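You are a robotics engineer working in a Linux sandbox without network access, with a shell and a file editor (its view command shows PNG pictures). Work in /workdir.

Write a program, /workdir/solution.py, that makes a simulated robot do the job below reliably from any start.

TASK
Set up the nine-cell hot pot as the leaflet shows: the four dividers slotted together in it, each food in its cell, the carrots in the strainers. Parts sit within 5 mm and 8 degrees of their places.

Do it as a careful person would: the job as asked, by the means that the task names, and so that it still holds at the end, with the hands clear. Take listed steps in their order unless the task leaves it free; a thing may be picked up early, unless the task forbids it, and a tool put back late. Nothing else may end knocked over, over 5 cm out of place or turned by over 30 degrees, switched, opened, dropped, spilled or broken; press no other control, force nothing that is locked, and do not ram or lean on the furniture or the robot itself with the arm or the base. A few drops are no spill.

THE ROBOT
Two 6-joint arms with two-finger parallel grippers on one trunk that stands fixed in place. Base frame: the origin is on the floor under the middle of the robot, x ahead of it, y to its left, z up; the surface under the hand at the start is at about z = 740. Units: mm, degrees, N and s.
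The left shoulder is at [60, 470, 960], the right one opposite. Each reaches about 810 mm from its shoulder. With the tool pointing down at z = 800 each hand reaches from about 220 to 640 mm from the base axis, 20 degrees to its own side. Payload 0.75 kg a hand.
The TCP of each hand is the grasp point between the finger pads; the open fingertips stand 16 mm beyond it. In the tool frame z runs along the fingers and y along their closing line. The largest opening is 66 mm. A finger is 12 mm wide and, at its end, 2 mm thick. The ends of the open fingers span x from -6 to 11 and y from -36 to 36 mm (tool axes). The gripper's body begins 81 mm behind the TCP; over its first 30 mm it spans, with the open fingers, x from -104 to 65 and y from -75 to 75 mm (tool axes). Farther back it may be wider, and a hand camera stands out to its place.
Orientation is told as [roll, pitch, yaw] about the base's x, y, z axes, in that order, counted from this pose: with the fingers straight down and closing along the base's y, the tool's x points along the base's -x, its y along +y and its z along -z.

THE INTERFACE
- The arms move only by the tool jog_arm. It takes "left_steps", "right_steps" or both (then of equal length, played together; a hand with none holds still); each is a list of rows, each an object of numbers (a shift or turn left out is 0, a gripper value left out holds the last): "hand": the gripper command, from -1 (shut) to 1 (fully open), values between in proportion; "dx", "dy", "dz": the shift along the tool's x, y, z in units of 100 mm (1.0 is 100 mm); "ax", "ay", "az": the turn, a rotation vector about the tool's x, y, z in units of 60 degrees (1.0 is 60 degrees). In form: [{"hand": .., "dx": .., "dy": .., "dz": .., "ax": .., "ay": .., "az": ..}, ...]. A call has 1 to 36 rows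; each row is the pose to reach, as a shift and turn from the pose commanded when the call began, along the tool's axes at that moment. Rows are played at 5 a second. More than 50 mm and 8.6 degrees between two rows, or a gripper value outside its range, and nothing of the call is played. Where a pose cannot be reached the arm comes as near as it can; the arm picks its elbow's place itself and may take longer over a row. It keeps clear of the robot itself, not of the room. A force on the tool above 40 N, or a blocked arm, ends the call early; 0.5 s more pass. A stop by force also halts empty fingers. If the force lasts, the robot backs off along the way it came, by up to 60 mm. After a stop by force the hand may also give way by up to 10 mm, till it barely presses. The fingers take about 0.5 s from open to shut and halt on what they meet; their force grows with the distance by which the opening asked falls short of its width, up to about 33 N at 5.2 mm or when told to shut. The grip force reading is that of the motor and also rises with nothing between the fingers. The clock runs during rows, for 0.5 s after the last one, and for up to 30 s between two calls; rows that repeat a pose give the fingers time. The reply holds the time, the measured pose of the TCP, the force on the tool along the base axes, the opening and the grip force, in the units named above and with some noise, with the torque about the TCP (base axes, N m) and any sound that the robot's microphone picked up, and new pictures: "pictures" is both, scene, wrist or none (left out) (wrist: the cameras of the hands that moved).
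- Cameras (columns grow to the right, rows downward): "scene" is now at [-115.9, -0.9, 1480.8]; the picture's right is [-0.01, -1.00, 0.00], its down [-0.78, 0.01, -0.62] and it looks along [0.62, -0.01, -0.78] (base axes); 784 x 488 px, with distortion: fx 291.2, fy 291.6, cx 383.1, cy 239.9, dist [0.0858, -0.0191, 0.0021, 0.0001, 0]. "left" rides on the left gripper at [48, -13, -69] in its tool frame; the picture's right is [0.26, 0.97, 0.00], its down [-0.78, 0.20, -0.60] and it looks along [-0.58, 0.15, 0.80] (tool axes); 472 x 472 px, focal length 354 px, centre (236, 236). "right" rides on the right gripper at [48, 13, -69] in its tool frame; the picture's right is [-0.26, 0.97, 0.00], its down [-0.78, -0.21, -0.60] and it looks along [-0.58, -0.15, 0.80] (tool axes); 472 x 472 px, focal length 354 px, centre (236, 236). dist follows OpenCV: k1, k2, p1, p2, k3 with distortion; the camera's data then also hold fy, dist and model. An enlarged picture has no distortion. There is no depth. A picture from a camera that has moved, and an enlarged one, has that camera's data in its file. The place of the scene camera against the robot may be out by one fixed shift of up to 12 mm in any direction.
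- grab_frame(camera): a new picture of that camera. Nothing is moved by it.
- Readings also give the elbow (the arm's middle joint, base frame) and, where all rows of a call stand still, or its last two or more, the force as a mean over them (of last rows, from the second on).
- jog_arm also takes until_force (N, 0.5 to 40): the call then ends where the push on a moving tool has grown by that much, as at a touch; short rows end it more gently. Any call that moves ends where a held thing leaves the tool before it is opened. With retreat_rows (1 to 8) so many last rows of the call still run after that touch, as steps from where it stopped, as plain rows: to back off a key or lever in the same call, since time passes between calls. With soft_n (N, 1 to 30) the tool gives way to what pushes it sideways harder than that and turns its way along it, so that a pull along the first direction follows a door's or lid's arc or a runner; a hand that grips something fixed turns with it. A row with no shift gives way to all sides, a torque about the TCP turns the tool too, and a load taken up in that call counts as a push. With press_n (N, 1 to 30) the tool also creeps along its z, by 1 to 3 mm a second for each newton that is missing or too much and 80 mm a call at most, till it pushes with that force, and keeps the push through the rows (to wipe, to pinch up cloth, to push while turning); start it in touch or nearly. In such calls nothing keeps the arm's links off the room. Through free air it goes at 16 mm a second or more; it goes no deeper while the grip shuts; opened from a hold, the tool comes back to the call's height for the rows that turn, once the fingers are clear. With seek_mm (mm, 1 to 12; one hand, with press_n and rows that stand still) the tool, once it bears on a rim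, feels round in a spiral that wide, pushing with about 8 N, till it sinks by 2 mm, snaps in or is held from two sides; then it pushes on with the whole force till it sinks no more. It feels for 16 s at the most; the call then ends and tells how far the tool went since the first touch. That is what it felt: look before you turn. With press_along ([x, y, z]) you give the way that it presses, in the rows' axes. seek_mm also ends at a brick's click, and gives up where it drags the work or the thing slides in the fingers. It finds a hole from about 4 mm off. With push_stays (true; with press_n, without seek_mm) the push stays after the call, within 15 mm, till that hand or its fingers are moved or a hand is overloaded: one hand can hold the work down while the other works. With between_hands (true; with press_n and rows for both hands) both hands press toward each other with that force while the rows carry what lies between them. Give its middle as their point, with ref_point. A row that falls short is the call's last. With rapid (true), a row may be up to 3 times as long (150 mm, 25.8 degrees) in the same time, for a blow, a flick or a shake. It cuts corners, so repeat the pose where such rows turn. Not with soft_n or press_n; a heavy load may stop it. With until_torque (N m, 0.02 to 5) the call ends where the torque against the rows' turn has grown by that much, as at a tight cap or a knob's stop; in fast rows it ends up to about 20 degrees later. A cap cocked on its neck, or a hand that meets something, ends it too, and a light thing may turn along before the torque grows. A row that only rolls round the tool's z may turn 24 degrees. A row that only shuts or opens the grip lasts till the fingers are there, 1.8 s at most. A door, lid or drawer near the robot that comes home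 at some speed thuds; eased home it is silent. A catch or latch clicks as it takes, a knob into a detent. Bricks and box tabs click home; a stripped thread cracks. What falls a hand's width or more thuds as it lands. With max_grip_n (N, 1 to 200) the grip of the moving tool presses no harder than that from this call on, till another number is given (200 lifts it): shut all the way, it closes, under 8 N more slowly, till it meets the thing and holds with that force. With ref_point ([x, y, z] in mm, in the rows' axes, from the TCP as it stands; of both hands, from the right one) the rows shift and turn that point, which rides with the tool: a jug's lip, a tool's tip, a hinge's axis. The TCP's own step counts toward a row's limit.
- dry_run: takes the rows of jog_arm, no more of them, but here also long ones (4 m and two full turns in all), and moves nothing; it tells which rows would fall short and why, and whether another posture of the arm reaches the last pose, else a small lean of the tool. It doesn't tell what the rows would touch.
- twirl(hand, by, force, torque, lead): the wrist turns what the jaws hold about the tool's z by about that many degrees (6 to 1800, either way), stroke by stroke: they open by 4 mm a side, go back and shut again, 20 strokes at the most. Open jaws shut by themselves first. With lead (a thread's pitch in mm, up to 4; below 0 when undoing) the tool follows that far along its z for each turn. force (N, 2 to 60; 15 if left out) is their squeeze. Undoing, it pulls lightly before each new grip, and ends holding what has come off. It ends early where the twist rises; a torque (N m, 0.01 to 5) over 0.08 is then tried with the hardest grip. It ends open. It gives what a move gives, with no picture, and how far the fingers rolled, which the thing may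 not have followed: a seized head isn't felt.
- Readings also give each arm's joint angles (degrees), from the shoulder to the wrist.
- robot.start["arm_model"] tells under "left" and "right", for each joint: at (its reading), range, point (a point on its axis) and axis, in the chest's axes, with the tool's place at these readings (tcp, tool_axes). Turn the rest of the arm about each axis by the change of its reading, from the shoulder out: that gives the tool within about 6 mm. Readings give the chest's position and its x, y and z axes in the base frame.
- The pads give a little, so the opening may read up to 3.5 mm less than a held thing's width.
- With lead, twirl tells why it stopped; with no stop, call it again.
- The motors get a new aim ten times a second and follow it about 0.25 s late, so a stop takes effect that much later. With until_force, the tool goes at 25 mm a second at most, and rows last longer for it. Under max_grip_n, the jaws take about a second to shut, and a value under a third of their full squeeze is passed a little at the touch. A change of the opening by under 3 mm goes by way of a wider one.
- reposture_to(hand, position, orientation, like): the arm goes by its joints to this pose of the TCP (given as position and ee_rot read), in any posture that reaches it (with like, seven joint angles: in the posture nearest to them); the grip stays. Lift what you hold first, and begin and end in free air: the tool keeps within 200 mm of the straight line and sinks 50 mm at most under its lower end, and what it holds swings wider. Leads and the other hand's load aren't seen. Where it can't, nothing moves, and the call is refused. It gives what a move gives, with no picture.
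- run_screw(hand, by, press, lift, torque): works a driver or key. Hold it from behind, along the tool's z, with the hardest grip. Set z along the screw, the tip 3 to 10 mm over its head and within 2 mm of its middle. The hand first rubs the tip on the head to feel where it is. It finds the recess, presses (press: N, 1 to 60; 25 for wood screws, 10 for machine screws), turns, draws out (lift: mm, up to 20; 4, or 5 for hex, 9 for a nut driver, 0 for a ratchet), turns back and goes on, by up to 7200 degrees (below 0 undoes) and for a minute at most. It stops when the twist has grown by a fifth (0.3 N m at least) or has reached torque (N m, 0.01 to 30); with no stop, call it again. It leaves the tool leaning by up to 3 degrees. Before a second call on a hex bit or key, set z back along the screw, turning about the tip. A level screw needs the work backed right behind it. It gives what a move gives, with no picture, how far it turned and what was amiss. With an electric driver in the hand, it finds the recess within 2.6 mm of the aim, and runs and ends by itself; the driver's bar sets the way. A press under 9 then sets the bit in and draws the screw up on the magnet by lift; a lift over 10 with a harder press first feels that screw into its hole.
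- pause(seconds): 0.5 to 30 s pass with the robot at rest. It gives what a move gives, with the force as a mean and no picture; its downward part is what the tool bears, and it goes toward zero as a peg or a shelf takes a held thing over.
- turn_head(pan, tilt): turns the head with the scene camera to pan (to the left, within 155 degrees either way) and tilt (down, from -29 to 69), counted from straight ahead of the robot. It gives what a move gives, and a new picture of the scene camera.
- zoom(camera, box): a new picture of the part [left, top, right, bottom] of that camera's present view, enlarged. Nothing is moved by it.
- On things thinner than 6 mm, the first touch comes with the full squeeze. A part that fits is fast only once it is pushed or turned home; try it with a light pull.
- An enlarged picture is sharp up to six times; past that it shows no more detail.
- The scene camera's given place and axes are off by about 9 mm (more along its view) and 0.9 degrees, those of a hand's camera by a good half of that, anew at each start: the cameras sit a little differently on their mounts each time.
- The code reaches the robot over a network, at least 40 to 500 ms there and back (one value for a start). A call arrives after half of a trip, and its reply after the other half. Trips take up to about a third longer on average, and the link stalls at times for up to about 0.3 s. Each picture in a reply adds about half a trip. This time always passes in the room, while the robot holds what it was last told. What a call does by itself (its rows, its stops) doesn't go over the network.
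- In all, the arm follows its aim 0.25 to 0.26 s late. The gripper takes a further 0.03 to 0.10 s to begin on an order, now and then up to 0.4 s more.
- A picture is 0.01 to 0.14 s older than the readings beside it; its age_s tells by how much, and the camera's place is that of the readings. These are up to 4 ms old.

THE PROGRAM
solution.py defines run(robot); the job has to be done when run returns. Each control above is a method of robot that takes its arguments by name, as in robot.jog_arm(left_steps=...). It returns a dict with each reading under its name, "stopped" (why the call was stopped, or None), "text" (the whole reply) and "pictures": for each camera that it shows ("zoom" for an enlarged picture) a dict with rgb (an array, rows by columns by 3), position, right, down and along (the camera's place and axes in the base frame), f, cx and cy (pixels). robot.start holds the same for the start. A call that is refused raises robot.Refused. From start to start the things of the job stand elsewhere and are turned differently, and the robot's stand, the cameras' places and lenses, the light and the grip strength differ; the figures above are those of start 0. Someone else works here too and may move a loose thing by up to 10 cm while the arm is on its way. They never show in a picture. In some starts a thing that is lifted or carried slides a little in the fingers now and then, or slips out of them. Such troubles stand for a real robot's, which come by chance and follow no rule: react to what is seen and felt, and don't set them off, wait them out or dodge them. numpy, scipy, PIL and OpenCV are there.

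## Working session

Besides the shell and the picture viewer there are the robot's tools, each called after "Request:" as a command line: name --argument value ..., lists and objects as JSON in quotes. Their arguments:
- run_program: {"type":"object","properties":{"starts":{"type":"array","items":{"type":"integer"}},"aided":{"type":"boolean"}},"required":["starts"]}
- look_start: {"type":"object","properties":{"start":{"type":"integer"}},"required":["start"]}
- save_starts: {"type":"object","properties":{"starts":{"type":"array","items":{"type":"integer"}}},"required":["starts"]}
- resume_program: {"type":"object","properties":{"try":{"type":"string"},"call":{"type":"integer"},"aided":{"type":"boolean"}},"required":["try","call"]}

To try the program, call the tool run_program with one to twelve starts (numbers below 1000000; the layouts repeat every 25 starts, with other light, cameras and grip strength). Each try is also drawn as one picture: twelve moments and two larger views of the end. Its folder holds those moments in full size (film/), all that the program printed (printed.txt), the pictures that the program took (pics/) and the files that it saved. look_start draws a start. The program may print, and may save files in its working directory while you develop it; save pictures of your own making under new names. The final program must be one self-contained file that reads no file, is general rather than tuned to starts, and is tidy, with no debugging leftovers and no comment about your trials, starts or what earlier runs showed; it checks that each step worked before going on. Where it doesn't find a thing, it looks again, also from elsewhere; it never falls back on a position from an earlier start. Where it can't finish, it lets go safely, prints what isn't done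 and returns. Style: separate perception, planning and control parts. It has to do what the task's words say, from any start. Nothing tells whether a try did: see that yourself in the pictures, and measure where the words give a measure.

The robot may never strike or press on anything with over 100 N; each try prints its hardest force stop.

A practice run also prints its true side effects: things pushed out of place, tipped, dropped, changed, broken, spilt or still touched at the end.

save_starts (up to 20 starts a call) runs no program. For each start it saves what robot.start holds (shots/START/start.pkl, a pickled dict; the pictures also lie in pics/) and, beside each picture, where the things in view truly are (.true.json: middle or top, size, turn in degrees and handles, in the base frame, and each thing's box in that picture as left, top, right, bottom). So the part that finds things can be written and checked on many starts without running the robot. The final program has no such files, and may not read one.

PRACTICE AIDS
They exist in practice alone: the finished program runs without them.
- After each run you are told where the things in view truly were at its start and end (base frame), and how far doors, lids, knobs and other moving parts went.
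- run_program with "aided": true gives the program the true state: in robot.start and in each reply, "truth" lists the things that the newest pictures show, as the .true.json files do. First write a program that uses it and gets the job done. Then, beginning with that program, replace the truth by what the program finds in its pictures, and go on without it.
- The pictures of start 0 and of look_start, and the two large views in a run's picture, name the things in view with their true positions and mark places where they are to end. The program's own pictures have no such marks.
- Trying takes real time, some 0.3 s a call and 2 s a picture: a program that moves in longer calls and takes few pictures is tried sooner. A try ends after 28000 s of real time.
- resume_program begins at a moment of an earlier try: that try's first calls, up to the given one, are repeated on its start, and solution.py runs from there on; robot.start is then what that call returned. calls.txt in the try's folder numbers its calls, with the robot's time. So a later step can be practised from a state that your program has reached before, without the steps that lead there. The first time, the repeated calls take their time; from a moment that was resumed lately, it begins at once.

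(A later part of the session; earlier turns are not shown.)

View /workdir/pics/a.png

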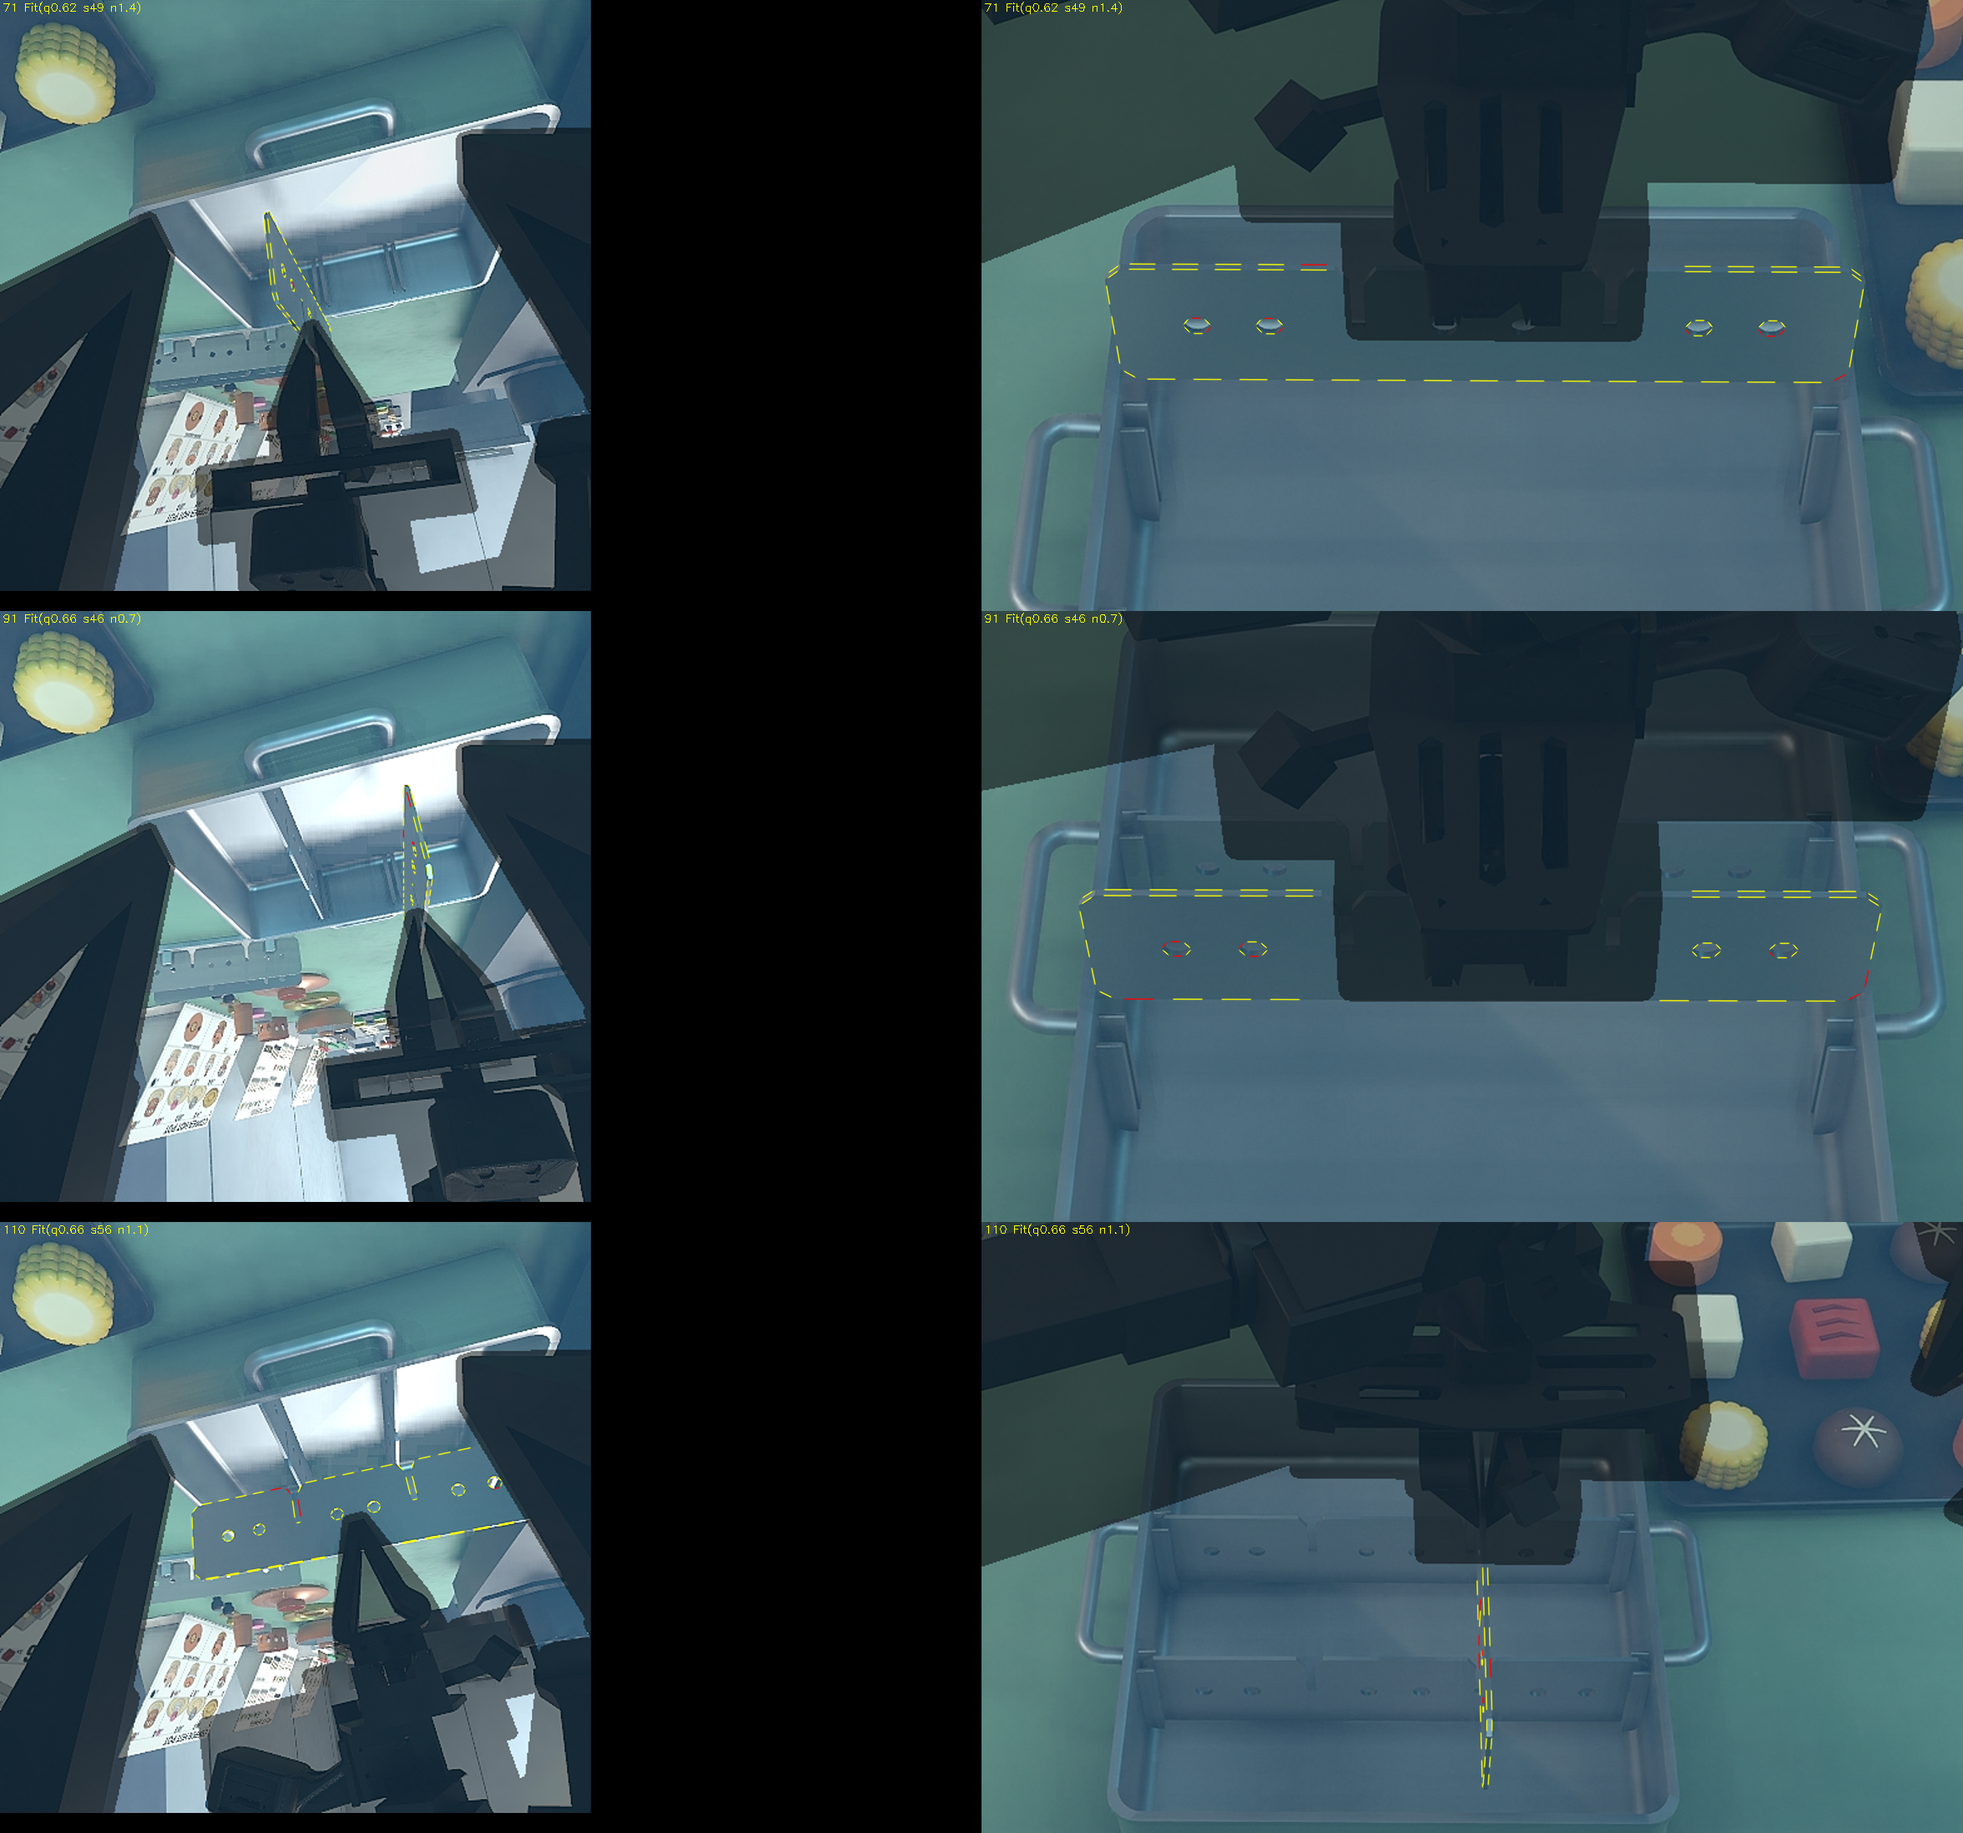

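```bash
cd /workdir && ls && wc -l src/*.py && cat build.py && cat dev/ed.py dev/note.py dev/log.py
```

```text
build.py
dev
pics
runs
shots
solution.py
src
start0
  165 src/a_geometry.py
  105 src/c_shapes.py
  147 src/d_parts.py
  219 src/e_fit.py
   80 src/f_find.py
   96 src/g_calibration.py
   73 src/h_world.py
  249 src/i_sight.py
  299 src/k_plan.py
  221 src/m_control.py
  149 src/n_handling.py
   77 src/p_job.py
 1880 total
import glob,sys,re
src=''.join(open(f).read() for f in sorted(glob.glob('/workdir/src/*.py')))
if 'final' in sys.argv:
    src=re.sub(r'(?m)^ *for [^\n]*:\n( *)note\([^\n]*\n(?!\1)','',src)
    src=re.sub(r'(?m)^ *note\(.*\n','',src)
else:
    src+=open('/workdir/dev/note.py').read()+''.join(open(f).read() for f in sys.argv[1:])+open('/workdir/dev/log.py').read()
compile(src,'solution.py','exec'); open('/workdir/solution.py','w').write(src); print(len(src.splitlines()),'lines')
def sub(p,*pairs):
    p='/workdir/src/'+p; s=open(p).read()
    for a,b in zip(pairs[::2],pairs[1::2]):
        assert a in s,(p,a); s=s.replace(a,b)
    open(p,'w').write(s)


import time
DEV=dict(t0=time.time(),n=0,notes=[],echo=False)
def _fmt(a):
    f=lambda v:'['+' '.join('%.1f'%x for x in v)+']'
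    if isinstance(a,Fit): return 'Fit(q%.2f s%.0f n%.1f)'%(a.quality,a.support,np.linalg.norm(a.state))
    if isinstance(a,World): return ''.join('\n      %s %s'%(t.kind,_fmt(t.pose))+(' inpot '+_fmt(inverse(a.pot.pose)@t.pose) if a.pot.covers(t.position,120) else '') for t in a.standing())
    if isinstance(a,np.ndarray):
        if a.shape==(4,4): return f(np.r_[a[:3,3],Rotation.from_matrix(a[:3,:3]@(TOOL_DOWN if a[2,2]<0 else np.eye(3))).as_euler('xyz',degrees=True)])
        if a.shape==(6,): return f(np.r_[a[:3],a[3:]/DEG])
        return f(a.ravel())
    if isinstance(a,(float,np.floating)): return '%.2f'%a
    return str(a)
def note(*a):
    s='%d %.0f/%.0f '%(DEV['n'],time.process_time(),time.time()-DEV['t0'])+' '.join(map(_fmt,a)); DEV['notes'].append(s)
    if DEV['echo']: print(s)


import pickle, time, traceback
np.set_printoptions(precision=2, suppress=True, linewidth=170)
class Log:
    def __init__(s,robot):
        s._r=robot; s.start=robot.start; s.Refused=robot.Refused; s.log=[('start',{},s.strip(robot.start))]
    def strip(s,r):
        r=dict(r); r['pictures']={k:{a:(b if a!='rgb' else cv2.imencode('.png',b)[1]) for a,b in v.items()} for k,v in r.get('pictures',{}).items()}; return r
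    def __getattr__(s,n):
        def f(**kw):
            r=getattr(s._r,n)(**kw); s.log.append((n,kw,s.strip(r))); DEV['n']=len(s.log)-1
            if r.get('truth'): DEV['truth']=r['truth']
            return r
        return f
    def save(s): pickle.dump(s.log,open('log.pkl','wb'))
_run=run
def run(robot):
    robot=Log(robot)
    try: _run(robot)
    except Exception: print(traceback.format_exc())
    finally: robot.save(); open('notes.txt','w').write('\n'.join(DEV['notes']))
```

```bash
cd /workdir && cat src/a_geometry.py src/c_shapes.py
```

```text
"""Sets up the nine-cell hot pot.

The arms cannot work upright where the pot stands, so the pot is drawn near, filled in the
leaflet's order (dividers, strainers, tofu and corn, the other foods) and slid back.
Lengths are in mm; poses are 4 x 4 matrices in the base frame.
"""
import functools
import itertools
import typing

import cv2
import numpy as np
from scipy import ndimage
from scipy.spatial.transform import Rotation

# ======================================================================================
# Geometry
# ======================================================================================

DEG = np.pi / 180
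X, Y, Z = np.eye(3)
TOOL_DOWN = np.diag([-1.0, 1.0, -1.0])


def unit(v):
    v = np.asarray(v, float)
    return v / np.maximum(np.linalg.norm(v, axis=-1, keepdims=True), 1e-12)


def wrap(angle, period=2 * np.pi):
    return (angle + period / 2) % period - period / 2


def turn(vector):
    """Rotation matrix of a rotation vector."""
    return cv2.Rodrigues(np.asarray(vector, float))[0]


def turn_vector(matrix):
    return Rotation.from_matrix(matrix[:3, :3]).as_rotvec()


def swing(a, b):
    """The shortest rotation that takes direction a to direction b."""
    axis = np.cross(a, b)
    return turn(unit(axis) * np.arctan2(np.linalg.norm(axis), np.dot(a, b)))


def pose(position=(0, 0, 0), rotation=np.eye(3)):
    result = np.eye(4)
    result[:3, :3], result[:3, 3] = rotation, position
    return result


def flat_pose(x, y, z, yaw=0.0):
    return pose((x, y, z), turn(Z * yaw))


def inverse(p):
    return pose(-p[:3, :3].T @ p[:3, 3], p[:3, :3].T)


def carry(p, points):
    """Points of a frame, told in the frame that its pose p is given in."""
    return np.asarray(points, float) @ p[:3, :3].T + p[:3, 3]


def shifted(p, shift):
    return pose(p[:3, 3] + shift, p[:3, :3])


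def at_height(p, z):
    return shifted(p, Z * (z - p[2, 3]))


def nudged(p, twist):
    """The pose shifted (first three numbers) and turned (last three) along its own axes."""
    return p @ pose(twist[:3], turn(twist[3:]))


def twist_between(a, b):
    step = inverse(a) @ b
    return np.r_[step[:3, 3], turn_vector(step)]


def gap(a, b):
    """Distance and angle between two poses."""
    twist = twist_between(a, b)
    return np.linalg.norm(twist[:3]), np.linalg.norm(twist[3:])


def yaw_of(p):
    return np.arctan2(p[1, 0], p[0, 0])


def tilt_of(p):
    return np.arccos(np.clip(p[2, 2], -1, 1))


def tool_pose(position, yaw, along=-Z):
    """A hand turned by yaw about the vertical, then leaned so that its fingers point along."""
    return pose(position, swing(-Z, unit(along)) @ turn(Z * yaw) @ TOOL_DOWN)


def tool_yaw(p):
    return yaw_of(swing(p[:3, 2], -Z) @ p[:3, :3] @ TOOL_DOWN)


class Chain:
    """Kinematics of one arm: waist, shoulder, elbow and a roll-pitch-roll wrist."""

    WRIST_TO_TOOL = np.array([[0.0, 0, 1], [0, 1, 0], [-1, 0, 0]])
    MASSES = (0.8, 0.7, 0.7)

    def __init__(self, model, chest):
        points = np.array(model["point"]) + chest
        self.shoulder = points[1]
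        self.upper = np.linalg.norm(points[3] - points[1])
        self.fore = np.linalg.norm(points[5] - points[3])
        self.hand = np.linalg.norm(np.array(model["tcp"]) + chest - points[5])

    def frames(self, q):
        """The tool's pose, and a point on each joint's axis with that axis."""
        rotation, place, points, axes = np.eye(3), self.shoulder, [], []
        for axis, angle, length in zip((Z, Y, Y, X, Y, X), q, (0, self.upper, self.fore, 0, 0, self.hand)):
            points.append(place)
            axes.append(rotation @ axis)
            rotation = rotation @ turn(axis * angle)
            place = place + rotation[:, 0] * length
        return pose(place, rotation @ self.WRIST_TO_TOOL), np.array(points), np.array(axes)

    def tool(self, q):
        return self.frames(q)[0]

    def to_wrist(self, tool):
        return tool[:3, 3] - tool[:3, 2] * self.hand - self.shoulder

    def joints(self, tool):
        wrist = self.to_wrist(tool)
        span = min(np.linalg.norm(wrist), self.upper + self.fore - 0.5)
        elbow = np.arccos(np.clip((span**2 - self.upper**2 - self.fore**2) / (2 * self.upper * self.fore), -1, 1))
        waist = np.arctan2(wrist[1], wrist[0])
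        shoulder = -np.arctan2(wrist[2], np.hypot(*wrist[:2]))
        shoulder -= np.arctan2(self.fore * np.sin(elbow), self.upper + self.fore * np.cos(elbow))
        m = (turn(Z * waist) @ turn(Y * (shoulder + elbow))).T @ tool[:3, :3] @ self.WRIST_TO_TOOL.T
        return np.array([waist, shoulder, elbow, np.arctan2(m[1, 0], -m[2, 0]),
                         np.arccos(np.clip(m[0, 0], -1, 1)), np.arctan2(m[0, 1], m[0, 2])])

    def slack(self, tool):
        """How much farther the arm could stretch."""
        return self.upper + self.fore - np.linalg.norm(self.to_wrist(tool))

    def reaches(self, tool, slack=12.0):
        q = self.joints(tool) / DEG
        return self.slack(tool) > slack and q[2] < 150 and abs(q[3]) < 100 and 12 < q[4] < 119 and abs(q[5]) < 166

    def loads(self, q, payload):
        """Rough torque of the arm's own weight and its payload (kg) about each joint (N m)."""
        tool, points, axes = self.frames(q)
        lumps = (points[2], points[3], (points[3] + tool[:3, 3]) / 2 - 15 * tool[:3, 0], tool[:3, 3])
        torques = np.zeros(6)
        for lump, mass, joints in zip(lumps, (*self.MASSES, payload), (2, 3, 6, 6)):
            moment = np.cross(lump - points[:joints], -Z * mass * 9.81e-3)
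            torques[:joints] += np.sum(moment * axes[:joints], axis=1)
        return torques


# ======================================================================================
# Perception: shapes of the parts
# ======================================================================================


class Shape:
    """What a camera sees of a part: edge pieces, outlines of convex bodies, and boxes that hide."""

    OUTLINE_PIECES = 28

    def __init__(self):
        self.ends = np.zeros((0, 2, 3))
        self.faces = np.zeros((0, 2, 3))
        self.radius = np.zeros(0)
        self.weight = np.zeros(0)
        self.bodies = []
        self.boxes = []

    def line(self, points, piece=15.0, weight=1.0, faces=((0, 0, 0), (0, 0, 0)), radius=0.0):
        """An edge; it shows if one of its faces is turned to the camera. A radius makes it a rod."""
        points = np.array(points, float)
            cuts = np.linspace(a, b, max(1, round(np.linalg.norm(b - a) / piece)) + 1)
            count = len(cuts) - 1
            for side in (radius, -radius) if radius else (0.0,):
                self.ends = np.concatenate([self.ends, np.stack([cuts[:-1], cuts[1:]], axis=1)])
                self.faces = np.concatenate([self.faces, np.tile(faces, (count, 1, 1))])
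                self.radius = np.r_[self.radius, [side] * count]
                self.weight = np.r_[self.weight, [weight] * count]

    def ring(self, radius, z, count=20, weight=1.0, outside_only=False):
        points = circle(radius / np.cos(np.pi / count) ** (2 / 3), z, count)
        for a, b in zip(points, np.roll(points, -1, axis=0)):
            out = unit((a + b) * (1, 1, 0)) * outside_only
            self.line([a, b], 100, weight, (out, out))

    def box(self, a, b):
        self.boxes.append((pose((np.array(a) + b) / 2), np.abs(np.array(b) - a) / 2))

    @staticmethod
    def joined(placed):
        """One shape made of (shape, pose) pairs."""
        whole = Shape()
        for shape, place in placed:
            whole.ends = np.concatenate([whole.ends, carry(place, shape.ends)])
            whole.faces = np.concatenate([whole.faces, shape.faces @ place[:3, :3].T])
            whole.radius = np.r_[whole.radius, shape.radius]
            whole.weight = np.r_[whole.weight, shape.weight]
            whole.bodies += [carry(place, body) for body in shape.bodies]
            whole.boxes += shape.boxes_at(place)
        return whole

    def boxes_at(self, place):
        return [(place @ centre, half) for centre, half in self.boxes]

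    def seen_from(self, eye):
        """Ends and weights of the pieces that face an eye given in the part's frame."""
        middle = self.ends.mean(axis=1)
        sight = unit(eye - middle)
        facing = np.einsum("nij,nj->ni", self.faces, sight).max(axis=1) >= 0
        aside = unit(np.cross(self.ends[:, 1] - self.ends[:, 0], sight)) * self.radius[:, None]
        outlines = [self.outline(body, eye) for body in self.bodies]
        return (np.concatenate([(self.ends + aside[:, None])[facing]] + outlines),
                np.r_[self.weight[facing], np.ones(len(outlines) * self.OUTLINE_PIECES)])

    def outline(self, body, eye):
        """Short, evenly spread pieces of the outline of a convex cloud of points."""
        local = (body - eye) @ swing(Z, unit(body.mean(axis=0) - eye))
        flat = local[:, :2] / local[:, 2:]
        order = cv2.convexHull(flat.astype(np.float32), returnPoints=False)[:, 0]
        order = np.r_[order, order[0]]
        marks = np.r_[0, np.cumsum(np.linalg.norm(np.diff(flat[order], axis=0), axis=1))]
        wanted = (np.arange(self.OUTLINE_PIECES)[:, None] + (0.15, 0.85)) * marks[-1] / self.OUTLINE_PIECES
        return np.stack([np.interp(wanted, marks, body[order, k]) for k in range(3)], axis=-1)


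def circle(radius, z, count):
    angles = np.arange(count) * 2 * np.pi / count
    return np.stack([radius * np.cos(angles), radius * np.sin(angles), np.full(count, z)], axis=1)


def rectangle(x, y, z):
    return np.array([(x, y, z), (-x, y, z), (-x, -y, z), (x, -y, z), (x, y, z)])


def rounded_square(half, corner, z, steps=3):
    points = []
    for quarter in range(4):
        angles = (quarter + np.linspace(0, 1, steps + 1)) * np.pi / 2
        centre = np.sign([np.cos(angles.mean()), np.sin(angles.mean())]) * (half - corner)
        points += [(centre[0] + corner * np.cos(a), centre[1] + corner * np.sin(a), z) for a in angles]
    return np.array(points + points[:1])


def turned_body(profile):
    """Points of a body of revolution from (radius, height) pairs."""
    return np.concatenate([circle(radius, z, 36) for radius, z in profile])


def rounded_block(low, high, edge):
    corners = np.array(list(itertools.product(*zip(np.add(low, edge), np.subtract(high, edge)))))
    ways = unit(np.array(list(itertools.product((0, 1, 2), repeat=3)))[1:])
    return (corners[:, None] + edge * np.sign(corners - corners.mean(axis=0))[:, None] * ways).reshape(-1, 3)
```

```bash
cd /workdir && cat src/d_parts.py src/h_world.py
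```

```text
TABLE = 740.0
TRAY_HALF, TRAY_FLOOR, TRAY_RIM = 105.0, 3.5, 9.2
POT_FLOOR, POT_RIM, POT_WALL = 4.0, 64.0, 115.5
CELL = 76.0
DIVIDER_LENGTH, DIVIDER_HEIGHT = 225.0, 54.0
RACK_HALF, RACK_FLOOR, RACK_PITCH = np.array([85.0, 63.5]), 10.0, 35.0
CUP_RADIUS, CUP_HEIGHT, CUP_FLOOR = 29.0, 40.0, 2.0
STRAINER_GRIP = np.array([28.5, 0.0, 85.0])
FINGER_TIP = np.array([2.8, 0.0, 16.0])
DIVIDERS = ("lower divider", "upper divider")
FOOD_SIZES = {"tofu": (34, 34), "soup": (40, 26), "carrot": (39, 24), "corn": (43, 25), "mushroom": (45, 24)}
ROUND_FOODS = ("carrot", "corn", "mushroom")


def pot_shape():
    """Origin under the middle; the handles and the guide ribs are on the walls at +y and -y."""
    shape = Shape()
    shape.line(rounded_square(119.0, 13.0, POT_RIM))
    shape.line(rounded_square(114.4, 10.0, POT_RIM + 0.35))
    for quarter in range(4):
        rotation = turn(Z * quarter * np.pi / 2)
        shape.box(rotation @ (115, -109, 3), rotation @ (116.5, 109, 63))
    for side in (-1, 1):
        shape.line([(-25, side * 139.1, 55.2), (25, side * 139.1, 55.2)], radius=3.8)
        for end in (-1, 1):
            shape.line([(end * 35, side * 120, 55.2), (end * 35, side * 129, 55.2)], radius=3.8)
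            for rib in (-1, 1):
                inner, outer, lip = end * CELL / 2 + rib * np.array([1.9, 5.85, 4.3])
                for x in (inner, outer):
                    shape.line([(x, side * 106.1, 6), (x, side * 106.1, 48)], weight=0.6)
                for x in (lip, outer):
                    shape.line([(x, side * 106.1, 55.2), (x, side * 113.5, 55.2)], weight=0.6)
                shape.box((inner, side * 106.1, 3), (outer, side * 114, 48))
    return shape


def divider_shape(slots_up):
    """Origin in the middle, x along the plate, z up."""
    long, high = DIVIDER_LENGTH / 2, DIVIDER_HEIGHT / 2
    slot = np.array([(6, high), (2, high - 7), (2, -0.6), (-2, -0.6), (-2, high - 7), (-6, high)])
    end = np.array([(long - 5, -high), (long, 5 - high), (long, high - 5), (long - 5, high)])
    border = np.concatenate([end, slot + (CELL / 2, 0), slot - (CELL / 2, 0), -end])
    holes = [circle(4.35, 0, 6)[:, :2] + (x, 0) for x in (-87, -65, -12, 12, 65, 87)]
    shape = Shape()
    for face in (-1, 1):
        for loop in [border] + holes:
            points = np.insert(loop, 1, face, axis=1)
            for a, b in zip(points, np.roll(points, -1, axis=0)):
                if loop is border:
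                    shape.line([a, b], 14, faces=(face * Y, unit(np.cross(Y, b - a))))
                else:
                    shape.line([a, b], weight=0.3, faces=(face * Y, face * Y))
    shape.box((2.5 - long, -0.4, 1.5 - high), (long - 2.5, 0.4, high - 1.5))
    return Shape.joined([(shape, pose(rotation=turn(X * np.pi * (not slots_up))))])


def strainer_shape():
    """Origin under the middle of the cup, x toward the handle."""
    shape = Shape()
    grip = np.array([6.0, 7.0, 15.0])
    shape.bodies = [turned_body([(CUP_RADIUS - 0.5, 1), (CUP_RADIUS, CUP_HEIGHT)]),
                    rounded_block(STRAINER_GRIP - grip, STRAINER_GRIP + grip, 3.3)]
    shape.ring(CUP_RADIUS - 0.3, CUP_HEIGHT, 24, 0.6)
    for out, side in itertools.product((-1, 1), repeat=2):
        stem = [(STRAINER_GRIP[0] + 1.4 * out, 5 * side, z) for z in (42, 68)]
        shape.line(stem, 7, 0.7, (out * X, side * Y))
    for k in range(24):
        rotation = turn(Z * k * np.pi / 12)
        hole = (circle(3.6, CUP_RADIUS, 6)[:, ::-1] + Z * (26.2 if k % 2 else 13.2)) @ rotation.T
        shape.line(np.r_[hole, hole[:1]], weight=0.25, faces=(rotation @ (1, 0, -0.25),) * 2)
    shape.box(STRAINER_GRIP - grip + 2.5, STRAINER_GRIP + grip - 2.5)
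    for k in range(10):
        wall = flat_pose(0, 0, 0, k * np.pi / 5) @ pose((26.2, 0, 21))
        shape.boxes.append((wall, np.array([0.4, 8.5, 17.5])))
    return shape


def food_shape(kind):
    """Origin under the middle."""
    shape = Shape()
    if kind == "tofu":
        shape.bodies = [rounded_block((-17, -17, 0), (17, 17, 33.8), 2.5)]
        shape.line(rectangle(16.3, 16.3, 33.1), 8, 0.3)
    elif kind == "soup":
        shape.bodies = [rounded_block((-20, -20, 0), (20, 20, 25.8), 3.5)]
        shape.line(rectangle(19, 19, 24.8), 9, 0.3)
    elif kind == "carrot":
        shape.bodies = [turned_body([(18.5, 0), (19.5, 1), (19.5, 22.8), (18.5, 23.8)])]
        shape.ring(19.1, 23.5, 16, 0.4)
    elif kind == "corn":
        shape.bodies = [turned_body([(19.2, 0.4), (21.6, 4.4), (21.6, 21.2), (19.2, 24.8)])]
        shape.ring(13.0, 24.8, 16, 0.7)
    else:
        shape.bodies = [turned_body([(21.5, 1.4), (22.7, 7.4), (21.3, 14.4), (14.3, 20.4), (5, 24)])]
        for k in range(6):
            shape.line(np.array([(3, 0, 23.9), (10.5, 0, 22.6)]) @ turn(Z * (k + 0.5) * np.pi / 3).T, 4, 0.8, radius=0.72)
    shape.box((-13, -13, 2), (13, 13, 15 if kind == "mushroom" else FOOD_SIZES[kind][1] - 2.5))
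    return shape


def edge_shape(points):
    shape = Shape()
    shape.line(points)
    return shape


def finger_corners(side, opening, back):
    """Corners of a finger's section, back mm behind its tip."""
    return np.array([(x, side * (opening / 2 + y), FINGER_TIP[2] - back)
                     for x in (-1.7 - 0.353 * back, 8.1 + 0.206 * back)
                     for y in (0.0985 * back, 2.1 + 0.433 * back)])


def fingers_shape(opening):
    """The fingers' outline as their own camera sees it, in the tool's frame."""
    shape = Shape()
    for side in (-1, 1):
        tip = finger_corners(side, opening, 0)
        shape.line([tip[0] + X, tip[2] - X], 2.4)
        shape.line([tip[0], finger_corners(side, opening, 40)[0]], 4)
        shape.line([tip[3], finger_corners(side, opening, 25)[3]], 3)
    return shape


def hand_pieces(opening):
    """The convex pieces of a hand in the tool's frame, each as its 2 x 2 x 2 corners."""
    def section(side, back, half_width, inner, outer):
        return [[(FINGER_TIP[0] + x, side * (opening / 2 + y), FINGER_TIP[2] - back) for y in (inner, outer)]
                for x in (-half_width, half_width)]

    pieces = []
    for side in (-1, 1):
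        tip, knuckle, root = section(side, 0, 5, 0, 2), section(side, 63, 24, 5, 29.5), section(side, 92, 29, 5, 29.5)
        pieces += [[tip, knuckle], [knuckle, root]]
    for spans in (((-35, 35), (-75, 75), (-111, -74)), ((35, 66), (-27, 27), (-100, -64)),
                  ((-104, -35), (-27, 27), (-145, -81)), ((-35, 35), (-38, 38), (-235, -111))):
        pieces.append(np.reshape(list(itertools.product(*spans)), (2, 2, 2, 3)))
    return np.array(pieces, float)


SHAPES = {"pot": pot_shape(), "strainer": strainer_shape(),
          "tray": edge_shape(rounded_square(TRAY_HALF, 13, TRAY_RIM)),
          "rack": edge_shape(rectangle(*RACK_HALF, RACK_FLOOR - 0.9)),
          "lower divider": divider_shape(True), "upper divider": divider_shape(False),
          **{kind: food_shape(kind) for kind in FOOD_SIZES}}


# ======================================================================================
# Perception: what is known of the table
# ======================================================================================


class Thing:
    """A part with its pose (None while it is lost), and the arm that holds it."""

    def __init__(self, kind):
        self.kind, self.pose, self.holder = kind, None, None

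    @property
    def shape(self):
        return SHAPES[self.kind]

    @property
    def position(self):
        return self.pose[:3, 3]

    def covers(self, point, half):
        return self.pose is not None and np.all(np.abs(carry(inverse(self.pose), point)[:2]) < half)

    def corners(self, place=None):
        """Corners of the box around it, at its own pose or at another."""
        points = np.concatenate([self.shape.ends.reshape(-1, 3)] + self.shape.bodies)
        box = list(itertools.product(*zip(points.min(axis=0), points.max(axis=0))))
        return carry(self.pose if place is None else place, box)


class World:
    def __init__(self, kinds):
        self.pot, self.tray, self.rack = Thing("pot"), Thing("tray"), Thing("rack")
        self.parts = [Thing(kind) for kind in kinds]

    def standing(self, without=()):
        """The things that have been found and are in no hand."""
        return [thing for thing in [self.pot, self.tray, self.rack] + self.parts
                if thing.pose is not None and thing.holder is None and thing not in without]

    def with_contents(self, thing):
        """The thing, and what stands in it."""
        half = {"pot": POT_WALL, "tray": TRAY_HALF, "rack": RACK_HALF}.get(thing.kind, 0)
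        return [thing] + [part for part in self.standing() if part in self.parts and thing.covers(part.position, half)]

    def move(self, thing, place):
        step = place @ inverse(thing.pose)
        for moved in self.with_contents(thing):
            moved.pose = step @ moved.pose

    def boxes(self, without=()):
        return [box for thing in self.standing(without) for box in thing.shape.boxes_at(thing.pose)]

    def floor(self, point, kind):
        """The height on which a part of this kind stands at that point."""
        for thing in self.standing():
            if thing.kind == "strainer" and kind in FOOD_SIZES and thing.covers(point, 15):
                return thing.position[2] + CUP_FLOOR
        for thing, half, height in ((self.pot, POT_WALL, POT_FLOOR), (self.tray, TRAY_HALF, TRAY_FLOOR),
                                    (self.rack, RACK_HALF, RACK_FLOOR)):
            if thing.covers(point, half):
                return TABLE + height
        return TABLE


def shape_of(things, frame):
    """The things as one shape in the given frame."""
    return Shape.joined([(thing.shape, inverse(frame) @ thing.pose) for thing in things])


def rack_slots(rack):
    return [rack @ pose((0, (1.5 - k) * RACK_PITCH, RACK_FLOOR + DIVIDER_HEIGHT / 2)) for k in range(4)]
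```

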